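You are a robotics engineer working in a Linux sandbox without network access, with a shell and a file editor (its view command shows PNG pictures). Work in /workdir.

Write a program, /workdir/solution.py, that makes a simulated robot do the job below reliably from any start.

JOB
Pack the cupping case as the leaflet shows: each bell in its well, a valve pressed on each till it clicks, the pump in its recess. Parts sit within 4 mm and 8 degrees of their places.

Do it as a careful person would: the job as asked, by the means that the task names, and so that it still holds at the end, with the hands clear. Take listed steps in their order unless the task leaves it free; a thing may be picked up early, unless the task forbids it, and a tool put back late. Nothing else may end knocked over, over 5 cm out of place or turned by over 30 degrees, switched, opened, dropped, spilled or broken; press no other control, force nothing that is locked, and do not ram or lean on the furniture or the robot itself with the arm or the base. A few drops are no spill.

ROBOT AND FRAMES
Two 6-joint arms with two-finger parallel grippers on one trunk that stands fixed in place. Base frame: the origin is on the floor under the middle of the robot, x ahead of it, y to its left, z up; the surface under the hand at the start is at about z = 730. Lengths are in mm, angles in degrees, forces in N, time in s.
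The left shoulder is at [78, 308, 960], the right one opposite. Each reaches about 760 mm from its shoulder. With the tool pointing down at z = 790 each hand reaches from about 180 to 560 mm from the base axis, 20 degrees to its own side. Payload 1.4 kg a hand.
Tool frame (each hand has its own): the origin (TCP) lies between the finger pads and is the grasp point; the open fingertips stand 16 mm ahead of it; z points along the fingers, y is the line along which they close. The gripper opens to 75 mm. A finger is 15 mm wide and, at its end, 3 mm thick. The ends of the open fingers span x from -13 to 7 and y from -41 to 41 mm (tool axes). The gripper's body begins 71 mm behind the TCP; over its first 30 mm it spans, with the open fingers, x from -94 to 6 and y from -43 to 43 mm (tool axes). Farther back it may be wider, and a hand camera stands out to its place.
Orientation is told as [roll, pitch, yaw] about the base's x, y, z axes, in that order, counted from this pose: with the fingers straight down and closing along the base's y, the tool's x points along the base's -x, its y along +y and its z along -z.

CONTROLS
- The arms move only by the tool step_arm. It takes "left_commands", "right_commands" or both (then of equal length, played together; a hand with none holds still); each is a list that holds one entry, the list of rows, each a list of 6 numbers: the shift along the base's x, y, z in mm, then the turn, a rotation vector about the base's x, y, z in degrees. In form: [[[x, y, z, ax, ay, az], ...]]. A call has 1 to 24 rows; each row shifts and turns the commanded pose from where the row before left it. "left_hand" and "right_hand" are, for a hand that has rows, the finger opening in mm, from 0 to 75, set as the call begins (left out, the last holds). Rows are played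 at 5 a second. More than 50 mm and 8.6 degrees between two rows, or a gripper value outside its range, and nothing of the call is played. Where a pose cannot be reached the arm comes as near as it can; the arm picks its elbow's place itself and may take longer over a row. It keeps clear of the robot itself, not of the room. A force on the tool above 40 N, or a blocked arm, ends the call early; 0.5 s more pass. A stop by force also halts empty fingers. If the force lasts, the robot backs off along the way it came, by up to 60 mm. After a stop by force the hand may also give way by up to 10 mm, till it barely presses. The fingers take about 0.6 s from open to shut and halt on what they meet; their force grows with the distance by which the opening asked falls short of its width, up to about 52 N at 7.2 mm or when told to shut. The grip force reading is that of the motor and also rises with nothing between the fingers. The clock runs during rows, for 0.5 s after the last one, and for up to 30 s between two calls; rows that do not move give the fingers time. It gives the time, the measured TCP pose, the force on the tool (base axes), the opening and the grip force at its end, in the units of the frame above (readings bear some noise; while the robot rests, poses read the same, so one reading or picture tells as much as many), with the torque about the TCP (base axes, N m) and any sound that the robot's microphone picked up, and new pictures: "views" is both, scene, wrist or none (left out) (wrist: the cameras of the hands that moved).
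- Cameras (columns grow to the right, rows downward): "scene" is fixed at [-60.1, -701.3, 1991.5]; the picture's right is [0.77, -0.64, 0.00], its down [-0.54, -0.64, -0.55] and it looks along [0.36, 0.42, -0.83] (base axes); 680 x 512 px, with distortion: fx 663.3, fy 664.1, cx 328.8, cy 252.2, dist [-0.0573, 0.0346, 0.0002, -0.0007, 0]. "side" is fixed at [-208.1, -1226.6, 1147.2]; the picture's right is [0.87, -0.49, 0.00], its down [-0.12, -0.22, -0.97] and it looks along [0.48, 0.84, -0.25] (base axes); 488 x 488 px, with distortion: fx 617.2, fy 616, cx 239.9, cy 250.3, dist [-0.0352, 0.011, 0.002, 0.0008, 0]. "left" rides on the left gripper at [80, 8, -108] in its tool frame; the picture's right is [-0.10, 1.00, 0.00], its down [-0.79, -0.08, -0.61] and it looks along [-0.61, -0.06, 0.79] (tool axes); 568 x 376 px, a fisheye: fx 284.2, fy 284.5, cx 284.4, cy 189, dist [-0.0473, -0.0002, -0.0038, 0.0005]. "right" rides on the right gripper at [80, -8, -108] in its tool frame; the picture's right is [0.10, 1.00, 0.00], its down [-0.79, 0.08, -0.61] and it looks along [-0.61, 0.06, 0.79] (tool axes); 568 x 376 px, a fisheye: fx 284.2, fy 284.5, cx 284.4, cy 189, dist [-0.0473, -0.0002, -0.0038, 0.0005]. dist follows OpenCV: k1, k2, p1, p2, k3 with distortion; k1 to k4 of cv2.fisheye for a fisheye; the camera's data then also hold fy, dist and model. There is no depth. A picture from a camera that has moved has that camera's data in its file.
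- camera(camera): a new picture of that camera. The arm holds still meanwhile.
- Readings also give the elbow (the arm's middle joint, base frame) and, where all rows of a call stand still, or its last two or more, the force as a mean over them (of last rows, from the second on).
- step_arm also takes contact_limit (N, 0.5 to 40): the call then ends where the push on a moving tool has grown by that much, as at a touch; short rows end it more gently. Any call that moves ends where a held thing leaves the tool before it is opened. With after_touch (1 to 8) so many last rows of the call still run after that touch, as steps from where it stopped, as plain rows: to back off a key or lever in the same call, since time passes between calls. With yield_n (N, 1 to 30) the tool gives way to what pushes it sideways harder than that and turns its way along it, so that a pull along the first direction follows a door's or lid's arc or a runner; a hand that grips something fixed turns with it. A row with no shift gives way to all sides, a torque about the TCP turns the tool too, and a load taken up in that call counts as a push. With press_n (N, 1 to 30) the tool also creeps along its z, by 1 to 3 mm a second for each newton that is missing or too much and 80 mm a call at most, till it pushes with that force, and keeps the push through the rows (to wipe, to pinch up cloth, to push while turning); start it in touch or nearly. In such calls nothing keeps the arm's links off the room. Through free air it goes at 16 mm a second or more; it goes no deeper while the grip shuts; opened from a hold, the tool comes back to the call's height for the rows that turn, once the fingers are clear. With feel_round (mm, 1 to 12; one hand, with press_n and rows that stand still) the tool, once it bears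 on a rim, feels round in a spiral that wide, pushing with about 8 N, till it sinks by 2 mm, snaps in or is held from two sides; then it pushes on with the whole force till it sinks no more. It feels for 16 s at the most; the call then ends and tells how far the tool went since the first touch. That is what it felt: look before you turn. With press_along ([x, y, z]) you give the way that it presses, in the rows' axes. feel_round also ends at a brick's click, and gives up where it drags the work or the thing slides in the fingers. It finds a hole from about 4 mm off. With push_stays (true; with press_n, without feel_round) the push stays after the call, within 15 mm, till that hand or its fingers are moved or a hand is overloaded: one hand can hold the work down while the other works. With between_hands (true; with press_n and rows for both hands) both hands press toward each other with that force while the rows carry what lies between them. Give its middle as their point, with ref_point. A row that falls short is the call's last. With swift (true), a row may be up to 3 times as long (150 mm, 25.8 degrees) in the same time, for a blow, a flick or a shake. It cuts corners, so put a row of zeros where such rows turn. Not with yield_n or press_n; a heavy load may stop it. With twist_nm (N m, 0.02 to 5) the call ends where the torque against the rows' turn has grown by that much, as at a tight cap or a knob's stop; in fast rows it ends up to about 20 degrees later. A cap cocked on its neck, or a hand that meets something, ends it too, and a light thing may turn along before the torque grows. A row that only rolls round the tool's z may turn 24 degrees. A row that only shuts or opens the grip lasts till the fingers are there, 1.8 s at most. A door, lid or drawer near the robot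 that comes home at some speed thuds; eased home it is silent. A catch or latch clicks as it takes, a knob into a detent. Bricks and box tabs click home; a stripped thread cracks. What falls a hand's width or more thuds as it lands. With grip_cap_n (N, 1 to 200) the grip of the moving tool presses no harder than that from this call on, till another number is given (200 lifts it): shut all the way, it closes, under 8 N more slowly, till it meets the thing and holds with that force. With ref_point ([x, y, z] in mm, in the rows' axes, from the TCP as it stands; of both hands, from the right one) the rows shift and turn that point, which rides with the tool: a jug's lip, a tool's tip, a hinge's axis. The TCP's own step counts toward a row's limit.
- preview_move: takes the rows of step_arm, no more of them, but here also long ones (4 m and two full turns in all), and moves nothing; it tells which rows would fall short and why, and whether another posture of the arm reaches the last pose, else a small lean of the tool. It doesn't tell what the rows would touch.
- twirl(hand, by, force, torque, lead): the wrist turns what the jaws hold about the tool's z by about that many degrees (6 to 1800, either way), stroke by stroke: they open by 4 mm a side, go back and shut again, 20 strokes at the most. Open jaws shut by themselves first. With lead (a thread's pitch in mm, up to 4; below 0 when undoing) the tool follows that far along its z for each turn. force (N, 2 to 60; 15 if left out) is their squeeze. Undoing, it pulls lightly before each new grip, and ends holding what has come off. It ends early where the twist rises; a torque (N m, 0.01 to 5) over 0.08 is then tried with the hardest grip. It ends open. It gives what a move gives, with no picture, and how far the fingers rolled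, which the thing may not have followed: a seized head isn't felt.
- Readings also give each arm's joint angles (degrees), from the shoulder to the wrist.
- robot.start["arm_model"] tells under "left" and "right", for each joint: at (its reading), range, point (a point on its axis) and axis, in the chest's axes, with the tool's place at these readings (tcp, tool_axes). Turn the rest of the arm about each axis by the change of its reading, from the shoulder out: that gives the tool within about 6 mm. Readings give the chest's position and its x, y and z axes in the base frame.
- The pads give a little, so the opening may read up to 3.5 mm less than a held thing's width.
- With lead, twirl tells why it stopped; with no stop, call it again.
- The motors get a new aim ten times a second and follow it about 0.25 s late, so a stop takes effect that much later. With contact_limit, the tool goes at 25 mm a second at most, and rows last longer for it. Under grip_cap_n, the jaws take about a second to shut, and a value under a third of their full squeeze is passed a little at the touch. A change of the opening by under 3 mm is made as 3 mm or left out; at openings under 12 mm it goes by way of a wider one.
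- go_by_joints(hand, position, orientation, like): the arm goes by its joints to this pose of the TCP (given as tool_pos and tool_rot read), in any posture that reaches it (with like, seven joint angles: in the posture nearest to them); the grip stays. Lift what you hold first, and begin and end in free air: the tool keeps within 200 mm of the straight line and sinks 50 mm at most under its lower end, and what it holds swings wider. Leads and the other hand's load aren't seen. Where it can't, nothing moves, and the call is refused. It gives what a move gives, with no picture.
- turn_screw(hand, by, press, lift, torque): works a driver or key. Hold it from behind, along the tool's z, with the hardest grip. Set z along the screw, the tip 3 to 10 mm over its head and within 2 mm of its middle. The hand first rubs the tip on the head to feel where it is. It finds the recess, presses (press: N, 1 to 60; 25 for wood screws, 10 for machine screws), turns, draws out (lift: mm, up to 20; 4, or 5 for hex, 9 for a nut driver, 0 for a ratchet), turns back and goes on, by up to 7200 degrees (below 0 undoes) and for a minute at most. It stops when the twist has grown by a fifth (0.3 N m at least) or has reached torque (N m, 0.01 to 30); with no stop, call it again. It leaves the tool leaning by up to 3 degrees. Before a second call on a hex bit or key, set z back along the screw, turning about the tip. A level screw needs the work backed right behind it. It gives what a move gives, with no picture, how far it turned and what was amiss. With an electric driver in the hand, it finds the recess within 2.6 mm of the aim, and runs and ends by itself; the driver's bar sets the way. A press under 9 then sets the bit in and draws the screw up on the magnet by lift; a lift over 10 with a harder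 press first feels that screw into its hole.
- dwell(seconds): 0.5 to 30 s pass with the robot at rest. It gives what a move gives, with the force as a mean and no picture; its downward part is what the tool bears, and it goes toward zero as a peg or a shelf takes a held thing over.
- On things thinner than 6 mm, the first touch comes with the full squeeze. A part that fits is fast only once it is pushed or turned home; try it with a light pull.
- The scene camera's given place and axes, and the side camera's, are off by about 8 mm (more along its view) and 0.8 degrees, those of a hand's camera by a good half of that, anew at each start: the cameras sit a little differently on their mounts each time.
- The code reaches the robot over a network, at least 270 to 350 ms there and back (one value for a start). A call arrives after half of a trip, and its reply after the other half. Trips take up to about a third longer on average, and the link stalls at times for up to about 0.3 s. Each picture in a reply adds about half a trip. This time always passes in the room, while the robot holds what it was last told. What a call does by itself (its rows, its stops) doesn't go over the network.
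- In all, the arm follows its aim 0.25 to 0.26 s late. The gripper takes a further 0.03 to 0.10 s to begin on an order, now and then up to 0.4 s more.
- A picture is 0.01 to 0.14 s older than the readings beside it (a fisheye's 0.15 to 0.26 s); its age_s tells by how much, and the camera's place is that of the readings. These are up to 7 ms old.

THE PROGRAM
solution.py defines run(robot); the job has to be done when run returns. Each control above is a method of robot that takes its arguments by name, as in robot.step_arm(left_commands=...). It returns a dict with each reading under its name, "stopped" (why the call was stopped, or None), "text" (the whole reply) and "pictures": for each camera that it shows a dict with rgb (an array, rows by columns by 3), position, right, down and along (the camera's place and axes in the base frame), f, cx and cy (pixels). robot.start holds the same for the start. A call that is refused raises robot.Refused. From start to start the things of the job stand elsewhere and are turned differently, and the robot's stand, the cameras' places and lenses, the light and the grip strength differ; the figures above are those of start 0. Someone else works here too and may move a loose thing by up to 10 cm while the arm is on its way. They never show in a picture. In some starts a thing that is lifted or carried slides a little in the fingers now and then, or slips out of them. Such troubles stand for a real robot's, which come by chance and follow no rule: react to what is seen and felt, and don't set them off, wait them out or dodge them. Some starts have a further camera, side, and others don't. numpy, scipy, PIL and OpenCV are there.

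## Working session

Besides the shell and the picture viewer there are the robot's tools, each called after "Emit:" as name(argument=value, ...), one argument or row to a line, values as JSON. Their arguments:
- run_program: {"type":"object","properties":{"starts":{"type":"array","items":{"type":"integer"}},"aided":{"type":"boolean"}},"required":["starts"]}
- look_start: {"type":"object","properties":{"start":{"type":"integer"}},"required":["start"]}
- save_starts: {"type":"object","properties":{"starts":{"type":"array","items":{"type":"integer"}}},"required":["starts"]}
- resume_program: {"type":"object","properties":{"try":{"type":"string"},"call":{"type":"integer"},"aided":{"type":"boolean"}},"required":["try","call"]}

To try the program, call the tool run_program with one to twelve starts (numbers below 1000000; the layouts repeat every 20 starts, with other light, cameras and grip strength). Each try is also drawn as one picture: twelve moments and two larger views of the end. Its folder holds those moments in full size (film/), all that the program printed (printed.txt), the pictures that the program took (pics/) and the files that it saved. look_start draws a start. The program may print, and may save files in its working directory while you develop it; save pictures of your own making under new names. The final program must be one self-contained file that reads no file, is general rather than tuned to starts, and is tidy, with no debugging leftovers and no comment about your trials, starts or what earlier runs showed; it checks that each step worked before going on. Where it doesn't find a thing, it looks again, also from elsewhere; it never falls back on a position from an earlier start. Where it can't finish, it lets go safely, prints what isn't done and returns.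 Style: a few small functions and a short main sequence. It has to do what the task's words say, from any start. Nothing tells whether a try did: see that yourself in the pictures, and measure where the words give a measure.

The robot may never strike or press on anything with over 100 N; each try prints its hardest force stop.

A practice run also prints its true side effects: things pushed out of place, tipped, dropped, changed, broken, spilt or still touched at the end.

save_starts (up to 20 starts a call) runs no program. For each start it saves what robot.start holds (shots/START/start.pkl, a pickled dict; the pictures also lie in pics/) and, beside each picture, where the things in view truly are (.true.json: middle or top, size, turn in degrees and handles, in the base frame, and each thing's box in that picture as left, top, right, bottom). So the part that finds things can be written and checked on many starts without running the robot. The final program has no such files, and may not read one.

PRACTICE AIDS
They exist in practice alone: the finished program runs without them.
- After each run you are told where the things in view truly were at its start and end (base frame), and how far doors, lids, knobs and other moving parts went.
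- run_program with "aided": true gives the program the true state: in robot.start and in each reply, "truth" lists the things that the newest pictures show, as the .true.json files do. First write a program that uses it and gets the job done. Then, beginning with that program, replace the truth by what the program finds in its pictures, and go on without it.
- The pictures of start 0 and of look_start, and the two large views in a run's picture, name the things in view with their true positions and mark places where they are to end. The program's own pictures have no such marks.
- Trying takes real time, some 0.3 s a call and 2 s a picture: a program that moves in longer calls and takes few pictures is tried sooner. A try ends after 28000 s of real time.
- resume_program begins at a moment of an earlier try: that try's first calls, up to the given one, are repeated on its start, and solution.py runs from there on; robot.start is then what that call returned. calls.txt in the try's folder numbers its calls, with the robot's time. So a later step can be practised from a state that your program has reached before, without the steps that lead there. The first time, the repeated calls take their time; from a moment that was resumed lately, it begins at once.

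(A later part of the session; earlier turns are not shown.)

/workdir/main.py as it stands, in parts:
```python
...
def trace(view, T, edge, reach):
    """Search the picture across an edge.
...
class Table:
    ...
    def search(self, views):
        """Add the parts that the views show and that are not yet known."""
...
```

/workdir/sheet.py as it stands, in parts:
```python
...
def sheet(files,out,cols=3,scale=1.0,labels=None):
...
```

```bash
cd /workdir; cat src/p5.py src/p6.py
```

```text
# ---------------------------------------------------------------- the table and what is on it

def gap(points, blocks, most=20.):
    """The distance of each point from the nearest block, or most if that is less."""
    nearest = np.full(points.shape[:-1], float(most))
    flat = points.reshape(-1, 3)
    low, high = flat.min(0, initial=np.inf), flat.max(0, initial=-np.inf)
    for block in blocks:
        middle, R = block.pose[:3, 3], block.pose[:3, :3]
        reach = abs(R) @ block.half + block.radius + most
        if (low < middle + reach).all() and (high > middle - reach).all():
            near = np.all([abs(points[..., k] - middle[k]) < reach[k] for k in range(3)], 0)
            beyond = abs((points[near] - middle) @ R) - block.half
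            distance = norm(np.maximum(beyond, 0), axis=-1) + np.minimum(beyond.max(-1), 0) - block.radius
            nearest[near] = np.minimum(nearest[near], distance)
    return nearest


def slab(T, size, top):
    """An upright block with the place and heading of T."""
    return Block(pose(T[:3, :3], [*T[:2, 3], top - 200]), np.r_[np.divide(size, 2), 200], 0)


def rims(T, size, top):
    """The four thin walls round a tray."""
    return [slab(T @ pose(p=side * np.r_[np.subtract(size, 4) / 2, 0]), np.where(side[:2], 4, size), top)
            for side in (X, -X, Y, -Y)]


def plane(z, cell=3):
    """A grid of points over the table."""
    xs, ys = np.arange(140., 800, cell), np.arange(-750., 950, cell)
    return np.stack(np.meshgrid(xs, ys, [z], indexing='ij'), -1)[:, :, 0]


def largest_patch(mask, what, bridge=15):
    mask = cv2.morphologyEx(np.uint8(mask), cv2.MORPH_OPEN, np.ones((3, 3)))
    bridged = cv2.morphologyEx(mask, cv2.MORPH_CLOSE, np.ones((bridge, bridge)))
    count, patches, stats, _ = cv2.connectedComponentsWithStats(bridged)
    if count < 2:
        raise Unfinished(f'the {what} was not found')
    return patches == 1 + stats[1:, cv2.CC_STAT_AREA].argmax()


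def rectangle(points):
    """The pose and the size of the smallest rectangle round the points."""
    middle, size, heading = cv2.minAreaRect(np.float32(points[:, :2]))
    if size[0] < size[1]:
        size, heading = size[::-1], heading + 90
    return pose(turn(Z, heading), [*middle, TABLE]), np.add(size, 3)


def find_basin(views):
    """A block round the basin, found from its foot on the side of the trays."""
    points = plane(TABLE)
    patch = largest_patch(votes(hues_at(views, points), 'pink') > .7, 'basin')
    rows = patch.sum(1) > 8
    xs, ys = points[rows, 0, 0], points[0, patch[rows].argmax(1), 1]
    foot = np.percentile(ys, 30)
    return slab(pose(p=[xs[ys < foot + 12].mean(), foot + 130, 0]), (340, 280), TABLE + 92)


TRAY_SIZE = np.array([336, 276])
RESTING = [5, 5, 1, .2, .2, 12]  # how far a part's guessed pose on a floor may be off
OWN_BODY = [Block(pose(p=[40, 0, 821]), np.array([122, 450, 36]), 6),
            *[Block(pose(p=[60, y, 900]), 90 * Z, 60) for y in (-300, 0, 300)]]


def shown(part, views):
    """Whether the views show the part's hue where the part is thought to be."""
    hue, heights = next(iter(part.kind.marks.items()))
    hues = hues_at(views, apply(part.pose, np.outer(heights, Z)))
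    return not hues.any() or votes(hues, hue).max() > .3


def nearest(views, place, count):
    """The nearest of the views that have a clear sight of the place."""
    return sorted([view for view in views if hues_at([view], place + ring(12, 0, 4)).all()],
                  key=lambda view: norm(view.pose[:3, 3] - place))[:count]


class Table:
    """The case, the trays, the things beside them and the parts."""

    def __init__(self):
        self.case, self.trays, self.fixtures, self.parts = None, [], [], []

    @property
    def packed(self):
        return {part.seat: part for part in self.parts if part.seat}

    def loose(self, kind):
        return [part for part in self.parts if part.kind is kind and not part.seat]

    def move_case(self, T):
        self.case = level(T, FOAM)
        for seat, part in self.packed.items():
            part.pose = self.case @ seat.pose

    def map(self, views):
        """Work out anew from the views where everything is."""
        found = [fit_case(view, self.case, self.packed) for view in views]
        if sum(bool(fit and fit.matched > 100) for fit in found) < 3:
            found = [search_case(view, self.packed) for view in views]
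        if not any(found):
            raise Unfinished('the case was not found')
        self.move_case(max(filter(None, found), key=lambda fit: fit.score).pose)
        self.find_fixtures(views)
        self.parts = [part for part in self.packed.values() if shown(part, views)]
        for seat in *BELL_SEATS, PUMP_SEAT:
            part = Part(seat.kind, self.case @ seat.pose, seat)
            if seat not in self.packed and shown(part, views) and sum(
                    self.fit_packed(view, part) is not None for view in nearest(views, part.middle, 4)) > 1:
                self.parts.append(part)
        self.search(views)
        LOG('map', self.case[:2, 3], len(self.packed), [self.missing(k) for k in (*BELLS.values(), VALVE, PUMP)])  # DEV

    def find_fixtures(self, views):
        case = self.case
        points = plane(TRAY + 6)
        hues = hues_at(views, points)
        beside = gap(points, [slab(case, CASE_SIZE + 8, FOAM)]) > 0
        self.trays = [rectangle(points[largest_patch(beside & (votes(hues, hue) > .5), 'tray')])[0]
                      for hue in ('green', 'sky')]
        behind = beside & (points[..., 0] > case[0, 3] + 120) & (abs(points[..., 1] - case[1, 3]) < 300)
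        leaflet = rectangle(points[largest_patch(behind & (votes(hues, 'white') > .5), 'leaflet', 1)])
        self.fixtures = [slab(*leaflet, TABLE + 300), find_basin(views)]

    @property
    def floors(self):
        return [slab(pose(), (3000, 3000), TABLE), *[slab(tray, TRAY_SIZE, TRAY) for tray in self.trays],
                slab(self.case, CASE_SIZE, FOAM)]

    def floor(self, place):
        """The height of what a thing would rest on there."""
        x, y, _ = apply(inv(self.case), [place])[0]
        if abs(x) < 102 and abs(y + 72) < 17:
            return FOAM - RECESS_DEPTH
        return max(block.pose[2, 3] + block.half[2] for block in self.floors
                   if gap(np.r_[place[:2], TABLE - 1][None], [block]) < 0)

    def bulk(self, but=()):
        return [block._replace(pose=part.pose @ block.pose)
                for part in self.parts if part not in but for block in part.kind.blocks]

    def obstacles(self, but=()):
        walls = [wall for tray in self.trays for wall in rims(tray, TRAY_SIZE, TRAY + 9)]
        return self.fixtures + walls + rims(self.case, CASE_SIZE, FOAM + 4) + self.bulk(but)

    def resting(self, kind, R, place, height=None):
        """The poses of a part on the floor whose axis, at that height, lies over the place."""
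        T = pose(R, place - R[..., 2] * (kind.middle if height is None else height))
        T[..., 2, 3] += self.floor(place) - apply(T, kind.corners)[..., 2].min(-1)
        return T

    def guesses(self, kind, views, place):
        """Resting poses of a part whose first mark is at the place: upright ones, then lying ones."""
        height = next(iter(kind.marks.values()))[0]
        if kind is not PUMP:
            return self.resting(kind, np.vstack([UPRIGHT, lying(np.arange(0, 360, 40))]), place, height)
        poses = self.resting(kind, lying(np.arange(0, 360, 4)), place, height)
        match = sum(votes(hues_at(views, apply(poses, np.outer(heights, Z))), hue).mean(1)
                    for hue, heights in kind.marks.items())
        return poses[match > max(1, match.max() - 1e-6)]

    def identify(self, kinds, views, place):
        """The part of one of these kinds that the views show at the place, or None."""
        views = nearest(views, place, 3)
        candidates = []
        for poses in zip(*[self.guesses(kind, views, place) for kind in kinds]) if views else []:
            for kind, T in zip(kinds, poses):
                fits = [fit(view, kind.edges, T, RESTING) for view in views]
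                total = Fit(*max(fits, key=lambda found: found.score)[:2], *np.sum([f[2:] for f in fits], 0))
                candidates += [(total, kind)] if total.share > .55 and total.matched > 30 else []
            if any(found.share > .8 for found, _ in candidates) and VALVE not in kinds:
                break
        found, kind = max(candidates, key=lambda pair: pair[0].score, default=(None, None))
        return found and Part(kind, found.pose)

    def missing(self, kind):
        return kind.count - sum(part.kind is kind for part in self.parts)

    def search(self, views):
        """Add the parts that the views show and that are not yet known."""
        for kinds, height, radius in ([PUMP], 16, 10), ([VALVE], 9, 7), ([*BELLS.values()], 38, 16):
            if not any(map(self.missing, kinds)):
                continue
            seeds = []
            for floor in TRAY, FOAM:
                points = plane(floor + height)
                share = votes(hues_at(views, points), next(iter(kinds[0].marks)))
                peak = gaussian_filter(share, radius / 6) - gaussian_filter(share, radius / 1.5)
                found = (peak == maximum_filter(peak, radius)) & (peak > .15)
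                seeds += [(strength, place) for strength, place in zip(peak[found], points[found])
                          if abs(self.floor(place) - floor) < 10]
            for _, place in sorted(seeds, key=lambda seed: -seed[0])[:24]:
                wanted = [kind for kind in kinds if self.missing(kind)]
                if wanted and gap(place[None], OWN_BODY + self.fixtures + self.bulk()) > 2:
                    self.parts += filter(None, [self.identify(wanted, views, place)])

    def sight_case(self, view):
        """Follow the case, and what is packed in it, to where this view shows it; returns its tilt there."""
        view = view.without([part for part in self.parts if not part.seat])
        found = fit_case(view, self.case, self.packed)
        LOG('  case', found and (found.matched, round(found.share, 2)), found and between(self.case, found.pose), view=view, case=found.pose if found else self.case)  # DEV
        expect(found, 'the case is not where it was')
        self.move_case(found.pose)
        return found.pose @ inv(self.case)

    def fit_packed(self, view, part, shift=np.eye(4)):
        """The pose in which the view shows a part in its seat, or None if it does not sit there."""
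        eye, T = view.pose[:3, 3], shift @ part.pose
        before = [other for other in self.parts if norm(other.middle - eye) < norm(part.middle - eye)]
        found = fit(view.without(before), part.kind.packed_edges, T, [2, 2, 1, .3, .3, .3], (6, 4, 2.5, 2))
        LOG('  packed', found.matched, round(found.share, 2), between(T, found.pose)[:3], view=view, parts=[(part.kind, found.pose)])  # DEV
        seated = found.matched > 7 and found.share > .55 and norm(between(T, found.pose)[:3]) < 4
        return found.pose if seated else None


# ---------------------------------------------------------------- planning

LIFT = 60 * Z  # from a grip up to where the hand looks at it
SLOP = 12  # how much wider than a part the fingers open


def finger_points(width):
    corners = np.array([[5, 0, -50], [5, 0, 16.8], [-7, 0, 16.8], [-48, 0, -34], [-65, 0, -45], [-91, 0, -54]])
    face = np.vstack([along(corners, 8)[0], corners[1:], [-1, 0, 16.8]])
    back = face + np.outer(np.interp(face[:, 2], [-53, -11, 16.8], [25, 7.6, 3]), Y)
    return np.vstack(both_fingers(np.vstack([face, back]), width))


# Points on the gripper's body, its camera and the wrist.
HAND = np.vstack([np.transpose(grid(np.linspace(-94, 6, 5), np.linspace(-43, 43, 5), [-58, -101])),
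                  np.transpose(grid([73, 103], [-19, 0, 19], [-97, -127])),
                  np.transpose(grid([25, 50], [-12, 12], [-105])), np.transpose(grid([-120], [-25, 25], [-145, -185])),
                  *[ring(35, z, 8) - 44 * X for z in (-140, -190, -240)]])


def room(table, arm, q, width, but):
    """How far the hand stays from everything at the joint angles q; the fingers may near the floor."""
    true, read = forward(arm.base, q, arm.errors), forward(arm.base, q)
    fingers, hand = apply(true, finger_points(width)), apply(true, HAND)
    things, floors = table.obstacles(but) + OWN_BODY, table.floors
    return np.min([gap(fingers, things).min(1), 8 * gap(fingers, floors).min(1),
                   gap(hand, things + floors).min(1) - 3, gap(apply(read, HAND), OWN_BODY).min(1)], 0)


def grip_costs(table, arm, kind, T, but):
    """How awkward it is to hold a part at the pose T, by spin and grip; infinite where it cannot be."""
    tools = T @ kind.spins[:, None] @ kind.grips
    tilt, roll = np.degrees([np.arccos(np.clip(-tools[..., 2, 2], -1, 1)), np.arcsin(abs(tools[..., 2, 1]) * .999)])
    costs, usable = np.full(tilt.shape, np.inf), (tilt < 54) & (roll < 25)
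    for lift in 0 * Z, LIFT:
        q = inverse(arm.base, moved(tools, lift))
        usable &= ((q > JOINT_LOW - 8) & (q < JOINT_HIGH + 8)).all(-1)
    for width in set(kind.widths):
        chosen = usable & (kind.widths == width)
        if chosen.any():
            q, high = arm.joints(moved(tools[chosen], [[0 * Z], [LIFT]]))
            margin = np.min([q - JOINT_LOW, JOINT_HIGH - q, high - JOINT_LOW + 2, JOINT_HIGH - high], (0, 2))
            free, stretch = room(table, arm, q, min(75, width + SLOP), but), np.minimum(q, high)[:, 2]
            cost = ((tilt[chosen] / 30)**2 + (roll[chosen] / 8)**2 + (q[:, 4] / 45)**2 + (q[:, 5] / 90)**2
                    + (np.maximum(12 - margin, 0) / 6)**2 + (np.minimum(stretch + 20, 0) / 14)**2
                    + (np.maximum(9 - free, 0) / 3)**2 + 20 * np.maximum(1.5 - free, 0))
            costs[chosen] = np.where((margin > 0) & (free > -2), cost, np.inf)
    return costs


def free_places(table, kind):
    """Roomy places on and between the trays where a part can be set down for a new grip."""
    points = plane(TABLE + 5, 10).reshape(-1, 3)
    corners = np.vstack([apply(tray, np.c_[np.transpose(grid([-.5, .5], [-.5, .5])) * TRAY_SIZE, [0] * 4])
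                         for tray in table.trays])
    borders = ConvexHull(corners[:, :2]).equations
    inside = -(points[:, :2] @ borders[:, :2].T + borders[:, 2]).max(1)
    radius = norm(kind.corners - kind.middle * Z, axis=1).max()
    space = np.minimum(inside + 15, gap(points, table.obstacles() + table.floors[-1:], radius + 50))
    wishes = [[300, 0], *[[x, y * side] for x, y in ((300, 200), (420, 200), (350, 330)) for side in (1, -1)]]
    best = {np.argmax(space - .3 * norm(points[:, :2] - wish, axis=1)) for wish in wishes}
    return [points[k] for k in best if space[k] > radius + 8]


# One carry: the tool's pose in the part's frame, and the part's pose before and after.
Leg = namedtuple('Leg', 'cost arm part grip width start end final')


def plan(table, arms, seat):
    """The first leg of the easiest way to bring a part to the seat."""
    kind, parts, goal = seat.kind, table.loose(seat.kind), table.case @ seat.pose
    expect(parts, f'no {kind.name} was found')

    def costs(T, but):
        return np.array([grip_costs(table, arm, kind, T, but) for arm in arms])

    def tool(T, options, arm, grip):
        return T @ kind.spins[options[arm, :, grip].argmin()] @ kind.grips[grip]

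    tilts = norm(between(kind.grips[:, None], kind.grips)[..., 3:], axis=-1)
    letting_go = np.where(tilts <= kind.slack + .1, (tilts / 12)**2, np.inf) + 6
    sources = [costs(part.pose, [part]) for part in parts]
    ends = [(goal, kind.care * costs(goal @ pose(p=kind.drop * goal[2, :3]), [table.packed.get(seat.host)]))]
    for attitudes in [], UPRIGHT[:kind.slack], lying(np.arange(0, 360, 45)):
        stops = [T for place in free_places(table, kind) for T in table.resting(kind, attitudes, place)
                 ] if len(attitudes) else []
        ends += [(T, costs(T, [])) for T in stops]
        here = np.array([options.min(1) for _, options in ends])
        onward = np.full(here.shape, np.inf)  # by end, arm and grip: the cost from the release on
        onward[0] = here[0]
        for _ in range(3):
            ahead = (here + onward.min(0)).min((1, 2))
            onward[1:] = ((here[..., None, :] + letting_go).min(-1) + ahead[:, None, None])[1:]
        totals = np.array([options.min(1) + onward for options in sources])
        if totals.min() < 14:
            break
    expect(np.isfinite(totals.min()), f'no {kind.name} is within reach')
    source, end, arm, grip = np.unravel_index(totals.argmin(), totals.shape)
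    held = tool(np.eye(4), sources[source], arm, grip)
    release = (here[end, arm] + letting_go[grip]).argmin() if end else grip
    return Leg(totals.min(), arms[arm], parts[source], held, kind.widths[grip], parts[source].pose,
               tool(*ends[end], arm, release) @ inv(held), end == 0)
```

```bash
cd /workdir; cat src/p7.py src/p8.py dev.py
```

```text
# ---------------------------------------------------------------- looking round

# Heading, reach, height and lean of a hand that surveys the table; it waits at the first.
POSTS = [(-35, 230, 960, 0), (-28, 400, 950, 8), (0, 400, 950, 8), (30, 400, 950, 8), (40, 250, 960, 0),
         (0, 210, 960, 0)]
# Place (as seen from the arm), height, heading, lean and roll of a hand that views the case.
CASE_POSTS = [(-40, 60, 860, -50, 0, 0), (-20, 0, 850, -80, 20, 0), (-60, -60, 860, -20, 25, 12),
              (0, 0, 850, 0, 10, -12), (-20, -60, 860, 50, 0, 0), (-20, 0, 850, 80, -20, 0)]


def case_posts(arm, case, higher=0):
    """Poses from which the arm sees the case, with its joints at many different angles."""
    toward = case[:3, 3] - arm.base
    bearing = np.degrees(np.arctan2(toward[1], toward[0]))
    for ahead, aside, height, heading, lean, roll in CASE_POSTS:
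        places = [[ahead - back, aside, height + higher - FOAM] for back in range(0, 300, 10)]
        poses = aim(case[:3, 3] + places @ turn(Z, bearing).T, bearing + heading, lean, roll)
        q = inverse(arm.base, poses)
        yield from poses[((q > JOINT_LOW + 5) & (q < JOINT_HIGH - 5)).all(1)][:1]


def visit(arm, poses):
    """Look from each of the poses, then go back to wait."""
    views = []
    for T in poses:
        arm.follow(arm.path(T), opening=75)
        views.append(arm.look())
    arm.follow(arm.path(arm.post(*POSTS[0])))
    return views


def balance_white(arm, views, case):
    """Take the case's foam as white."""
    foam = apply(case, np.transpose(grid([-70, 0, 70], [37, -36], 0)))
    colours = np.vstack([np.transpose([sample(np.where(view.clear, channel, np.nan), view.project(foam))
                                       for channel in np.moveaxis(view.picture['rgb'], 2, 0)]) for view in views])
    arm.white = np.nanmedian(colours / colours.mean(1, keepdims=True), 0)


def measure_arms(arms):
    """Calibrate the arms and their cameras; returns the case's pose and the views taken."""
    for arm in arms:
        visit(arm, [])
    views = {arm: visit(arm, [arm.post(*post) for post in POSTS]) for arm in arms}
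    sightings = []
    for arm in arms:
        find_mount(arm, views[arm])
        for view in views[arm]:
            view.settle()
        sightings += [(view, found) for view in views[arm][3:] if (found := search_case(view))]
    if not sightings:
        raise Unfinished('the case was not found')
    case = max(sightings, key=lambda sighting: sighting[1].matched)[1].pose
    for arm in arms:
        close = visit(arm, case_posts(arm, case))
        sightings += [(view, found) for view in close if (found := search_case(view))]
        views[arm] += close
    case = calibrate(arms, sightings)
    for arm in arms:
        for view in views[arm]:
            view.settle()
        balance_white(arm, views[arm], case)
    return case, [view for arm in arms for view in views[arm]]


def survey(table, arms, attempt):
    """Look the whole table over again, from other places at each attempt."""
    views, shift = [], np.array([(0, 0, 0, 0), (12, -30, -20, 0), (-12, 20, -20, 6)][attempt % 3])
    for arm in arms:
        wait(table, arm)
    for arm in arms:
        views += visit(arm, [*[arm.post(*post + shift) for post in POSTS], *case_posts(arm, table.case, 35)])
    table.map(views)


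# ---------------------------------------------------------------- handling a part

def travel(table, arm, T, part=None, held=None, **options):
    """Take the hand, and the part that it holds, to T high enough to clear everything."""
    def tightest(path):
        q = along([arm.q, *path], 1)[0]
        free = room(table, arm, q, max(arm.width, options.get('opening', 0)), [part])
        if part:
            load = apply(forward(arm.base, q, arm.errors) @ held, part.kind.corners[::3])
            free = np.minimum(free, gap(load, table.obstacles([part]) + OWN_BODY).min(1))
        return min(0, (free - min(14, free[0] - 1, free[-1] - 1)).min())

    return arm.follow(max([arm.path(T, rise) for rise in (0, 5, 10, 16, 24, 34)], key=tightest), **options)


def wait(table, arm):
    T = arm.post(*POSTS[0])
    if norm(between(arm.tool, T)[:3]) > 20:
        travel(table, arm, T)


def holds(leg):
    return -4.5 < leg.arm.width - leg.width < 2.5


def let_go(leg):
    leg.arm.rest(2, opening=max(leg.width, leg.arm.width * leg.arm.loaded) + SLOP)
    leg.arm.line(moved(leg.arm.tool, LIFT))


def pick(table, leg):
    """Look at the part from close by and lift it; False if it stands otherwise than was thought."""
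    arm, part, name = leg.arm, leg.part, leg.part.kind.name
    expect(travel(table, arm, moved(part.pose @ leg.grip, LIFT), opening=leg.width + SLOP), 'the way was blocked')
    view = arm.look()
    found = fit(view, part.kind.edges, part.pose, RESTING, (12, 8, 5, 3, 2))
    change = between(part.pose, found.pose)
    LOG('pick', part.kind.name, arm.side, round(leg.cost), leg.final, part.middle, found.matched, round(found.share, 2), change[[0, 1, 2, 5]], view=view, parts=[(part.kind, found.pose)])  # DEV
    expect(found.share > .45, f'a {name} is not where it was')
    part.pose = found.pose
    if norm(change[:3]) > 12 or abs(change[5]) > 20:
        return False
    T = part.pose @ leg.grip
    arm.line(moved(T, .45 * LIFT))
    expect(arm.lower(T[:3, 3]) < 4, f'the fingers did not get round a {name}')
    arm.rest(2, opening=0, grip_cap_n=part.kind.squeeze)
    LOG('  shut', arm.width, between(T, arm.tool), arm=arm)  # DEV
    if not holds(leg):
        let_go(leg)
        raise Mishap(f'the grip on a {name} failed')
    arm.line(moved(arm.tool, LIFT))
    return True


def inspect(leg, held):
    """Look at the part in the fingers; returns the view and the part's pose in the tool's frame."""
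    view, kind = leg.arm.look(), leg.part.kind
    expect(holds(leg), f'a {kind.name} slipped out of the fingers')

    def attempt(slide, sigma):
        axes = np.kron(np.eye(2), view.tool[:3, :3]) * sigma
        return fit(view, kind.edges, view.tool @ moved(pose(), slide) @ held, axes @ axes.T, (12, 8, 5, 3, 2))

    found = attempt(np.zeros(6), [2, .5, 2, .4, .5, .4])
    slid = max((attempt([0, 0, z, 0, tilt, 0], [4, .5, 4, .5, 6, .5]) for z, tilt in zip(*grid([0, 7], [-12, 0, 12]))),
               key=lambda fit: fit.score)
    LOG('  held', found.matched, round(found.share, 2), between(held, inv(view.tool) @ found.pose)[[0, 2, 4]], 'slid', slid.matched, round(slid.share, 2), between(held, inv(view.tool) @ slid.pose)[[0, 2, 4]], view=view, parts=[(kind, found.pose)], arm=leg.arm)  # DEV
    leg.part.pose = (slid if slid.share > found.share + .15 else found).pose
    return view, inv(view.tool) @ leg.part.pose


def set_down(table, leg, end):
    """Put the part on the floor, to be gripped anew."""
    arm, kind = leg.arm, leg.part.kind
    _, held = inspect(leg, inv(leg.grip))
    place = apply(end, [kind.middle * Z])[0]
    T = table.resting(kind, (arm.tool @ held)[:3, :3], place)
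    arm.line(moved(T, 20 * Z) @ inv(held))
    arm.lower(T[:3, 3], held[:3, 3])
    T = arm.tool @ held
    LOG('  down', T[:3, 2], apply(T, kind.corners)[:, 2].min() - table.floor(place), arm=arm)  # DEV
    let_go(leg)
    axis = T[:3, 2]
    R = np.eye(3) if axis[2] > .7 else lying(np.degrees(np.arctan2(axis[1], axis[0])))
    leg.part.pose = table.resting(kind, R, T[:3, 3], 0)


# Where to aim beside a seat, ahead of the camera and to its side, try by try.
ASIDE = [(0, 0), (0, 0), (-1.2, 0), (1.2, 0), (0, 1.2), (0, -1.2), (-2.4, 0), (2.4, 0)]


def insert(table, leg, seat):
    """Lower the part into its seat; where it meets the rim, lift it, look again and aim a little aside."""
    arm, kind, held = leg.arm, seat.kind, inv(leg.grip)
    for aside in ASIDE:
        view, held = inspect(leg, held)
        shift = table.sight_case(view)
        goal = shift @ table.case @ seat.pose
        if seat.host:
            bell = table.fit_packed(view, table.packed[seat.host], shift)
            expect(bell is not None, 'a bell is no longer in its well')
            goal = bell @ inv(seat.host.pose) @ seat.pose
        righting = Rotation.align_vectors([goal[:3, 2]], [leg.part.pose[:3, 2]])[0]
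        expect(np.degrees(righting.magnitude()) < 25, f'a {kind.name} has turned in the fingers')
        ahead = unit((goal[:3, 3] - view.pose[:3, 3]) * [1, 1, 0])
        point = goal[:3, 3] + aside @ np.array([ahead, np.cross(Z, ahead)])
        tool = pose(righting.as_matrix() @ leg.part.pose[:3, :3], point) @ inv(held)
        arm.line(moved(tool, (kind.entry + 13) * Z))
        short = arm.lower(point + (kind.entry - 7) * Z, held[:3, 3], pace=4)
        LOG('  entered' if short < 3.5 else '  BLOCKED', aside, short)  # DEV
        if short < 3.5:
            return arm.lower(goal[:3, 3], held[:3, 3], pace=12)
        expect(short < 35, f'something is in the way of a {kind.name}')
        arm.line(moved(arm.tool, (LIFT[2] - kind.entry) * Z))
    raise Mishap(f'a {kind.name} did not go into its place')


def seat_part(table, leg, seat):
    """Put the held part into its seat, press a valve until it snaps on, let go and check it."""
    leg.arm.snapped = False
    insert(table, leg, seat)
    expect(not seat.host or leg.arm.press(), 'a valve did not click')
    let_go(leg)
    leg.part.pose, leg.part.seat = table.case @ seat.pose, seat
    view = leg.arm.look()
    if table.fit_packed(view, leg.part, table.sight_case(view)) is None:
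        leg.part.seat = seat if seat.host else None
        raise Mishap(f'a {seat.kind.name} does not seem to sit in its place')


def put_back(table, leg):
    """Bring what the hand still holds back to where it was, and lift the hand clear."""
    arm = leg.arm
    if arm.loaded:
        arm.line(moved(arm.tool, .5 * LIFT))
        travel(table, arm, moved(leg.start @ leg.grip, LIFT), leg.part, inv(leg.grip))
        arm.rest()
        arm.lower((leg.start @ leg.grip)[:3, 3], pace=12)
    let_go(leg)


# ---------------------------------------------------------------- the job

def fill(table, arms, seat):
    """Bring a part to the seat, with new grips on the way where it takes them."""
    for _ in range(8):
        leg = plan(table, arms, seat)
        wait(table, arms[leg.arm is arms[0]])
        try:
            if pick(table, leg):
                expect(holds(leg) and travel(table, leg.arm, moved(leg.end @ leg.grip, LIFT), leg.part, inv(leg.grip)),
                       f'a {seat.kind.name} was not brought over')
                if leg.final:
                    return seat_part(table, leg, seat)
                set_down(table, leg, leg.end)
        except Mishap:
            put_back(table, leg)
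            raise
    raise Mishap(f'no good grip was found on a {seat.kind.name}')


def pack(table, arms):
    """Fill the seats in their order; after a mishap, look the table over and go on."""
    for attempt in range(6):
        try:
            for seat in SEATS:
                if seat not in table.packed:
                    snap(arms, table)  # DEV
                    fill(table, arms, seat)
            return
        except Mishap as trouble:
            print(f'{trouble}; looking again')
            LOG('MISHAP', trouble)  # DEV
            survey(table, arms, attempt)


def run(robot):
    arms, table = [Arm(robot, side) for side in ('left', 'right')], Table()
    try:
        table.case, views = measure_arms(arms)
        table.map(views)
        pack(table, arms)
        for arm in arms:
            wait(table, arm)
    except (Unfinished, robot.Refused) as trouble:
        print(trouble)
    undone = [seat.kind.name for seat in SEATS if seat not in table.packed]
    print('not packed: ' + ', '.join(undone) if undone else 'the case is packed')
import sys; sys.path.insert(0,'/workdir')
import main
from main import *
import kin,pickle,glob,time,os
np.set_printoptions(precision=2,suppress=True,linewidth=200)
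def notes(o):
    return [l for l in o['text'].split('\n') if l and not l.startswith(('left_','right_','t:','chest')) and 'allow a turn' not in l]
def say(a,m=''):
    o,h=a.reply,a.side
    print(m,o['t'],a.tool[:3,3],'F',o[h+'_ft_force'],'w',o[h+'_gripper_width'],o[h+'_grasp_force'],notes(o))
KINDS={k.name:k for k in (*BELLS.values(),VALVE,PUMP)}
class P(pickle.Pickler):
    def persistent_id(s,o):
        if isinstance(o,Kind):return o.name
        if isinstance(o,kin.Log):return 'robot'
def dump(o,f):P(open(f,'wb')).dump(o)
def undump(f,robot=None):
    class U(pickle.Unpickler):
        def persistent_load(s,n):return KINDS.get(n,robot)
    return U(open(f,'rb')).load()

class Logger:
    n=0;f=None
    def __call__(s,*a,view=None,parts=(),case=None,arm=None):
        if s.f is None:s.f=open('trace.txt','w')
        x=''
        if view is not None:
            im=cv2.resize(view.picture['rgb'][...,::-1],None,fx=2,fy=2,interpolation=cv2.INTER_CUBIC)
            P=[apply(T,e.points) for k,T in parts for e in k.edges((inv(T)@view.pose)[:3,3])]+[apply(case,e.points) for e in case_edges(Z) if case is not None]
            for u in view.project(np.vstack(P)) if P else []:cv2.circle(im,tuple(np.int32(((u*2+.5)*16).clip(-1e6,1e6)).tolist()),14,(0,0,255),-1,cv2.LINE_AA,4)
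            s.n+=1;cv2.imwrite('o%03d.jpg'%s.n,im);x='[o%03d]'%s.n
            v=copy(view);v.arm=copy(view.arm);v.arm.reply=None
            for c in 'clear','maps','hues':v.__dict__.pop(c,None)
            dump((v,parts,case),'o%03d.pkl'%s.n)
        if arm is not None:x='F%s %s'%(arm.reply[arm.side+'_ft_force'],' | '.join(notes(arm.reply)))
        print('#%d'%s.robot.n,*[np.round(v,1) if isinstance(v,np.ndarray) else round(v,2) if isinstance(v,float) else v for v in a],x,file=s.f,flush=True)
main.LOG=LOG=Logger()
def wrap(robot):
    LOG.robot=kin.Log(robot);return LOG.robot
def snap(arms,table):
    for a in arms:a.reply=dict(a.reply,pictures={})
    dump((arms,table),'snap%04d.pkl'%LOG.robot.n);LOG('SNAP')
def resume(robot,d,n):
    arms,table=undump('/workdir/runs/%s/snap%04d.pkl'%(d,n),robot);robot.n=n
    for a in arms:a.note(robot.start)
    return arms,table
main.snap=snap
```

```bash
cd /workdir; grep -n -B12 -A3 MISHAP runs/016_start1/trace.txt | cut -c1-200 | head -80; for d in 3 4 7 13 15; do echo == $d; grep -B3 MISHAP runs/016_start$d/trace.txt | cut -c1-160; done
```

```text
309-#421       low [ 0.6  0.2 14.2] 0 F[0.4, 0.3, 1.3] 
310-#422       low [0.5 0.2 6.7] 0.53 F[0.6, 0.7, 1.3] 
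311-#423       low [0.6 0.1 0.3] 0.8 F[-0.4, 0.0, 0.4] 
312-#424   shut 15.7 [ 0.6 -0.1  0.1  0.9 -0.3 -0.6] F[0.1, 0.4, 0.4] 
313-#427   held 39 0.97 [ 0.2 -0.2  0. ] slid 42 0.93 [0.4 0.1 3.6] F[-4.1, -0.8, -0.8] 
314-#427   case None None [o083]
315-#431       low [ 2.   0.5 56.8] 3.63 F[1.6, 1.2, 1.8] 
316-#432       low [-0.9 -0.5 43.2] 2.07 F[-2.5, -3.1, 1.9] 
317-#433       low [ 0.2  1.1 31.6] 2.43 F[-0.3, -1.0, 1.3] 
318-#434       low [ 0.5  0.8 19.1] 1.9 F[0.3, -0.5, 1.4] 
319-#435       low [-0.3  0.   7.2] 2.05 F[0.1, 0.1, 1.5] 
320-#436       low [-0.2  0.1  0.1] 2.1 F[-2.1, -0.9, 1.8] 
321:#438 MISHAP the case is not where it was 
322-#489 map [ 484.2 -103.6] 10 [0, 0, 0, 0, 0] 
323-#489 SNAP 
324-#491 pick valve right 4 True [316.8 -59.9 739.4] 62 0.87 [ 0.5  0.5  0.1 -0.2] [o084]
== 3
#317       low [ 0.5  0.1 24.5] 1.43 F[0.4, 1.5, 0.1] 
#318       low [ 0.2 -0.5 11.6] 0.45 F[0.2, 0.2, 1.1] 
#319       low [-0.6 -1.5  0.3] 0.79 F[-0.2, -2.3, 2.3] 
#321 MISHAP the case is not where it was 
--
#392       low [-1.  -1.1 24.5] 0.92 F[0.8, -0.6, 1.2] 
#393       low [-1.7 -2.3 10.2] 0 F[-1.7, -3.2, 1.9] 
#394       low [-0.4 -0.2  0.9] 0.94 F[-0.6, -1.4, 2.0] 
#396 MISHAP the case is not where it was 
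--
#468       low [-1.1 -0.7  9.9] 0.7 F[0.5, -1.1, 2.4] 
#469       low [-0.5  0.   1. ] 1.73 F[-2.1, -3.1, 1.7] 
#470       low [ 0.1  0.8 -0.1] 2.63 F[-2.4, -2.9, 2.1] 
#472 MISHAP the case is not where it was 
--
#543       low [-1.6 -1.3 23.1] 0 F[0.6, -1.2, 1.3] 
#544       low [-1.4 -0.  11. ] 0 F[-1.5, -2.4, 1.0] 
#545       low [-0.7  0.9  0.2] 0.22 F[-1.2, -3.4, 1.9] 
#547 MISHAP the case is not where it was 
--
#618       low [-1.4 -0.8 23. ] 0 F[-1.9, -3.2, 0.5] 
#619       low [-1.2  0.4 12. ] 1.04 F[-2.4, -4.5, 1.2] 
#620       low [-0.7  0.9  0.3] 1.32 F[-1.3, -4.0, 0.8] 
#622 MISHAP the case is not where it was 
--
#693       low [-1.6 -1.2 22.1] 0 F[-0.6, -3.0, 1.5] 
#694       low [-0.2  1.1  9.8] 0 F[0.3, -0.5, 1.4] 
#695       low [-0.1  1.2  0.8] 0.83 F[-1.1, -4.1, 1.8] 
#697 MISHAP the case is not where it was 
== 4
#54 map [ 478.9 -113.7] 0 [0, 0, 0, 0, 0] 
#54 SNAP 
#56 pick large bell right 3 True [445.2 108.  763.9] 8 0.04 [-4.4  6.7  0.2 -0.8] [o009]
#58 MISHAP a large bell is not where it was 
--
#432       low [ 0.5 -0.2 14.6] 1.77 F[-0.2, -0.3, 1.5] 
#433       low [ 0.6 -0.2  2.4] 1.54 F[-0.4, 1.3, 2.3] 
#434       low [0.7 1.3 0.9] 2.44 F[-0.3, -0.8, 2.6] 
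#436 MISHAP the case is not where it was 
--
#547       low [ 0.7 -0.4 19.9] 2.67 F[-0.2, -0.4, 2.2] 
#548       low [ 0.7 -0.7  8.4] 3.18 F[-1.6, -0.6, 3.1] 
#549       low [ 0.3 -0.7  0.3] 3.44 F[0.7, -0.1, 2.7] 
#551 MISHAP the case is not where it was 
--
#620       low [-0.3  0.3 18.3] 2.3 F[-2.4, -1.8, 4.5] 
#621       low [0.4 0.5 7. ] 3.02 F[2.0, -1.1, 4.0] 
#622       low [ 1.   0.2 -0.4] 2.66 F[-1.2, 0.8, 2.5] 
#624 MISHAP the case is not where it was 
--
#693       low [-0.  -0.2 22.6] 0.63 F[-1.0, 0.2, 2.7] 
#694       low [ 0.2 -0.2 11. ] 1.06 F[-1.1, 1.0, 2.2] 
#695       low [ 0.4 -0.3 -0.2] 0.82 F[-1.3, 0.9, 3.6] 
#697 MISHAP the case is not where it was 
--
#766       low [ 0.1 -0.3 19.8] 3.16 F[0.5, -0.7, 2.0] 
#767       low [ 0.1 -0.6  6.9] 2.29 F[0.6, -0.5, 3.4] 
#768       low [-0.9 -0.9  0.6] 2.89 F[-2.7, 0.3, 0.7] 
#770 MISHAP the case is not where it was 
== 7
#78   packed 22 0.81 [-0.  -0.3  0.3] [o033]
#78 SNAP 
#80 pick large bell right 2 True [388.2 119.4 764.8] 4 0.02 [1.5 1.6 0.1 0.9] [o034]
#82 MISHAP a large bell is not where it was 
--
#438       low [ 0.7  0.1 21.5] 0 F[-0.1, 0.2, 1.7] 
#439       low [ 0.5 -0.1  9.8] 0.32 F[0.7, 0.6, 1.6] 
#440       low [ 0.9 -0.2 -0.2] 0.1 F[1.0, 0.5, 0.9] 
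#442 MISHAP a valve did not go into its place 
--
#641       low [ 0.1 -0.1 21.8] 2.54 F[-0.2, -1.1, 3.6] 
#642       low [-0.1  0.2  8.8] 1.51 F[2.1, -0.5, -1.1] 
#643       low [ 0.4 -0.2  0.1] 1.66 F[-0.3, 0.1, 2.4] 
#645 MISHAP the case is not where it was 
--
#714       low [ 0.4  0.  22.1] 6.33 F[-0.5, -0.4, 2.9] 
#715       low [-0.7  0.4 10.1] 6.4 F[-0.5, 0.5, 2.1] 
#716       low [0.8 0.1 0.1] 6.51 F[-0.1, 0.6, -0.2] 
#718 MISHAP the case is not where it was 
--
#787       low [-0.3 -0.5 19.9] 4.93 F[-0.3, 0.7, 2.3] 
#788       low [-0.3  0.3  8.2] 5.28 F[-0.3, -0.9, 1.0] 
#789       low [0.4 0.  0.8] 6.06 F[-1.6, 1.0, -2.3] 
#791 MISHAP the case is not where it was 
--
#860       low [ 0.2 -0.4 20.6] 4.23 F[-0.7, 0.2, 2.1] 
#861       low [-1.3 -0.   9.2] 4.8 F[-2.7, 0.9, 3.2] 
#862       low [-0.1 -0.1 -0.2] 4.64 F[-2.4, -0.2, 4.5] 
#864 MISHAP the case is not where it was 
== 13
#215   case (184, 0.97) [-0.5  0.8 -0.7  0.   0.  -0. ] [o038]
#215   packed 20 1.0 [ 0.6 -0.9  0.1] [o039]
#215 SNAP 
#215 MISHAP no small bell was found 
--
#388       low [ 0.2  0.5 20.2] 4.03 F[-0.2, 0.7, 1.0] 
#389       low [ 0.5 -0.4  8.9] 4.81 F[-0.6, 1.1, 2.1] 
#390       low [ 0.2 -0.3 -0.3] 4.53 F[-0.3, -0.2, 1.4] 
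#392 MISHAP the case is not where it was 
--
#487       low [ 0.2 -0.2 21.1] 4.78 F[-0.7, 0.9, 1.6] 
#488       low [-0.2 -0.6  8. ] 3.71 F[0.2, 0.6, 1.7] 
#489       low [-1.2 -0.4  0.8] 4.53 F[-1.5, -0.4, 0.9] 
#491 MISHAP the case is not where it was 
--
#578       low [ 0.3 -0.7 24. ] 3.84 F[-0.6, 0.3, 1.9] 
#579       low [ 0.2 -0.6 12.6] 4.48 F[0.1, 0.2, 1.0] 
#580       low [ 0.1  0.2 -1.1] 2.8 F[0.4, -0.6, 2.4] 
#582 MISHAP the case is not where it was 
--
#651       low [-0.2 -0.1 22.9] 4.81 F[0.4, 0.4, 0.6] 
#652       low [-0.1  0.1 10.6] 4.54 F[0.8, -0.1, 1.9] 
#653       low [-1.   1.3 -1.4] 3.15 F[-1.0, 1.1, 1.6] 
#655 MISHAP the case is not where it was 
--
#724       low [-0.6 -0.4 24.9] 4.41 F[0.3, -0.6, 1.9] 
#725       low [-0.4 -0.6 13. ] 4.57 F[0.2, -1.8, 2.8] 
#726       low [-1.   0.2  0.2] 3.7 F[-0.3, 0.4, 2.4] 
#728 MISHAP the case is not where it was 
== 15
#417       low [ 0.7 -0.2 17.7] 0.81 F[-4.6, -3.5, 2.5] 
#418       low [ 1.9  1.5 12.9] 3.97 F[0.2, -0.5, 1.9] 
#419       low [ 2.3  1.9 12.9] 11.95 F[-1.9, -0.7, 6.3] 
#421 MISHAP the fingers did not get round a valve 
--
#683       low [-0.2  0.5 19.4] 2.92 F[0.2, -0.7, 0.5] 
#684       low [-0.5 -0.   7.7] 3.2 F[0.3, 0.5, 0.6] 
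#685       low [ 0.2 -0.1  0.2] 3.39 F[1.4, -1.6, 2.0] 
#687 MISHAP the case is not where it was 
--
#756       low [ 0.6 -0.6 18.6] 2.66 F[-1.9, 2.2, 1.7] 
#757       low [ 1.2 -0.9  7. ] 3.04 F[-0.2, 0.6, 0.4] 
#758       low [-0.1  0.9  0.4] 3.44 F[-1.0, 1.2, 1.0] 
#760 MISHAP the case is not where it was 
```

```bash
cd /workdir; cat t17.py sheet.py ed.py; ls runs/016_start3 | head -20; cat solution.py
```

```text
from dev import *
from sheet import sheet
import re
def show(v,edges,T,r=2,half=75,s=3):
    P=np.vstack([apply(T,e.points) for e in edges((inv(T)@v.pose)[:3,3])]);c=(v.project(P).min(0)+v.project(P).max(0))/2
    M=np.array([[s,0,s*(half-c[0])],[0,s,s*(half-c[1])]]);im=cv2.warpAffine(v.picture['rgb'][...,::-1],M,(2*half*s,)*2,flags=cv2.INTER_CUBIC)
    for e in edges((inv(T)@v.pose)[:3,3]):
        if not len(e.points):continue
        p,nn,off,ins=trace(v,T,e,r)
        good={tuple(x) for x,o in zip(p,off) if abs(o)<.9};fnd={tuple(x) for x in p}
        for x,i in zip(apply(T,e.points),ins):
            if i:cv2.circle(im,tuple(np.int32((M@np.r_[v.project(x),1])*16).tolist()),20,(0,200,0) if tuple(x) in good else (0,140,255) if tuple(x) in fnd else (0,0,255),-1,cv2.LINE_AA,4)
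    return im
if __name__=='__main__':
  ims=[]
  for d,ks in ('012_start6',(0,3,6,9)),('012_start9',(0,2,4,6)):
    ns=[int(re.search(r'\[o(\d+)',l)[1]) for l in open(f'runs/{d}/trace.txt') if 'held' in l]
    for k in ks:
        v,parts,_=undump('runs/%s/o%03d.pkl'%(d,ns[k]));ims.append(show(v,parts[0][0].edges,parts[0][1],half=85,s=2))
  sheet(ims,'v/a.png',4,1.1)
import cv2,numpy as np,sys
def sheet(files,out,cols=3,scale=1.0,labels=None):
    ims=[cv2.imread(f) if isinstance(f,str) else f for f in files]
    if scale!=1: ims=[cv2.resize(i,None,fx=scale,fy=scale,interpolation=cv2.INTER_CUBIC if scale>1 else cv2.INTER_AREA) for i in ims]
    h=max(i.shape[0] for i in ims);w=max(i.shape[1] for i in ims)
    rows=(len(ims)+cols-1)//cols
    S=np.zeros((rows*h,cols*w,3),np.uint8)
    for k,i in enumerate(ims):
        r,c=divmod(k,cols);S[r*h:r*h+i.shape[0],c*w:c*w+i.shape[1]]=i
        if labels: cv2.putText(S,str(labels[k]),(c*w+3,r*h+14),0,0.5,(0,0,0),3);cv2.putText(S,str(labels[k]),(c*w+3,r*h+14),0,0.5,(0,255,255),1)
    cv2.imwrite(out,S)
def sub(f,a,b):
    f='/workdir/src/p%d.py'%f if isinstance(f,int) else f
    s=open(f).read();assert a in s,(f,a);open(f,'w').write(s.replace(a,b,1))
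def cut(f,a,b,new):
    f='/workdir/src/p%d.py'%f if isinstance(f,int) else f
    s=open(f).read();i=s.index(a);j=s.index(b,i) if b else len(s);open(f,'w').write(s[:i]+new+s[j:])
calls.txt
film
film.png
log.pkl
o001.jpg
o001.pkl
o002.jpg
o002.pkl
o003.jpg
o003.pkl
o004.jpg
o004.pkl
o005.jpg
o005.pkl
o006.jpg
o006.pkl
o007.jpg
o007.pkl
o008.jpg
o008.pkl
import sys; sys.path.insert(0,'/workdir')
import dev,main
def run(robot):
    main.run(dev.wrap(robot))
```

```bash
cd /workdir; cat > t24.py <<'E'
from t17 import *
import re,glob
ims=[];lab=[]
for d in sorted(glob.glob('runs/016_*')):
    L=[l for l in open(d+'/trace.txt') if ' case ' in l and '[o' in l]
    bad=[l for l in L if 'None' in l]
    print(d,len(L),len(bad))
    for l in bad[:2]:
        n=int(re.search(r'\[o(\d+)',l)[1]);ims.append(cv2.imread(d+'/o%03d.jpg'%n));lab.append(d[9:]+' %d'%n)
sheet(ims[:12],'v/a.png',3,.55,lab)
E
python3 t24.py
```

```text
runs/016_start1 35 1
runs/016_start12 30 0
runs/016_start13 26 5
runs/016_start14 14 0
runs/016_start15 32 2
runs/016_start3 24 6
runs/016_start4 28 5
runs/016_start7 35 4
```

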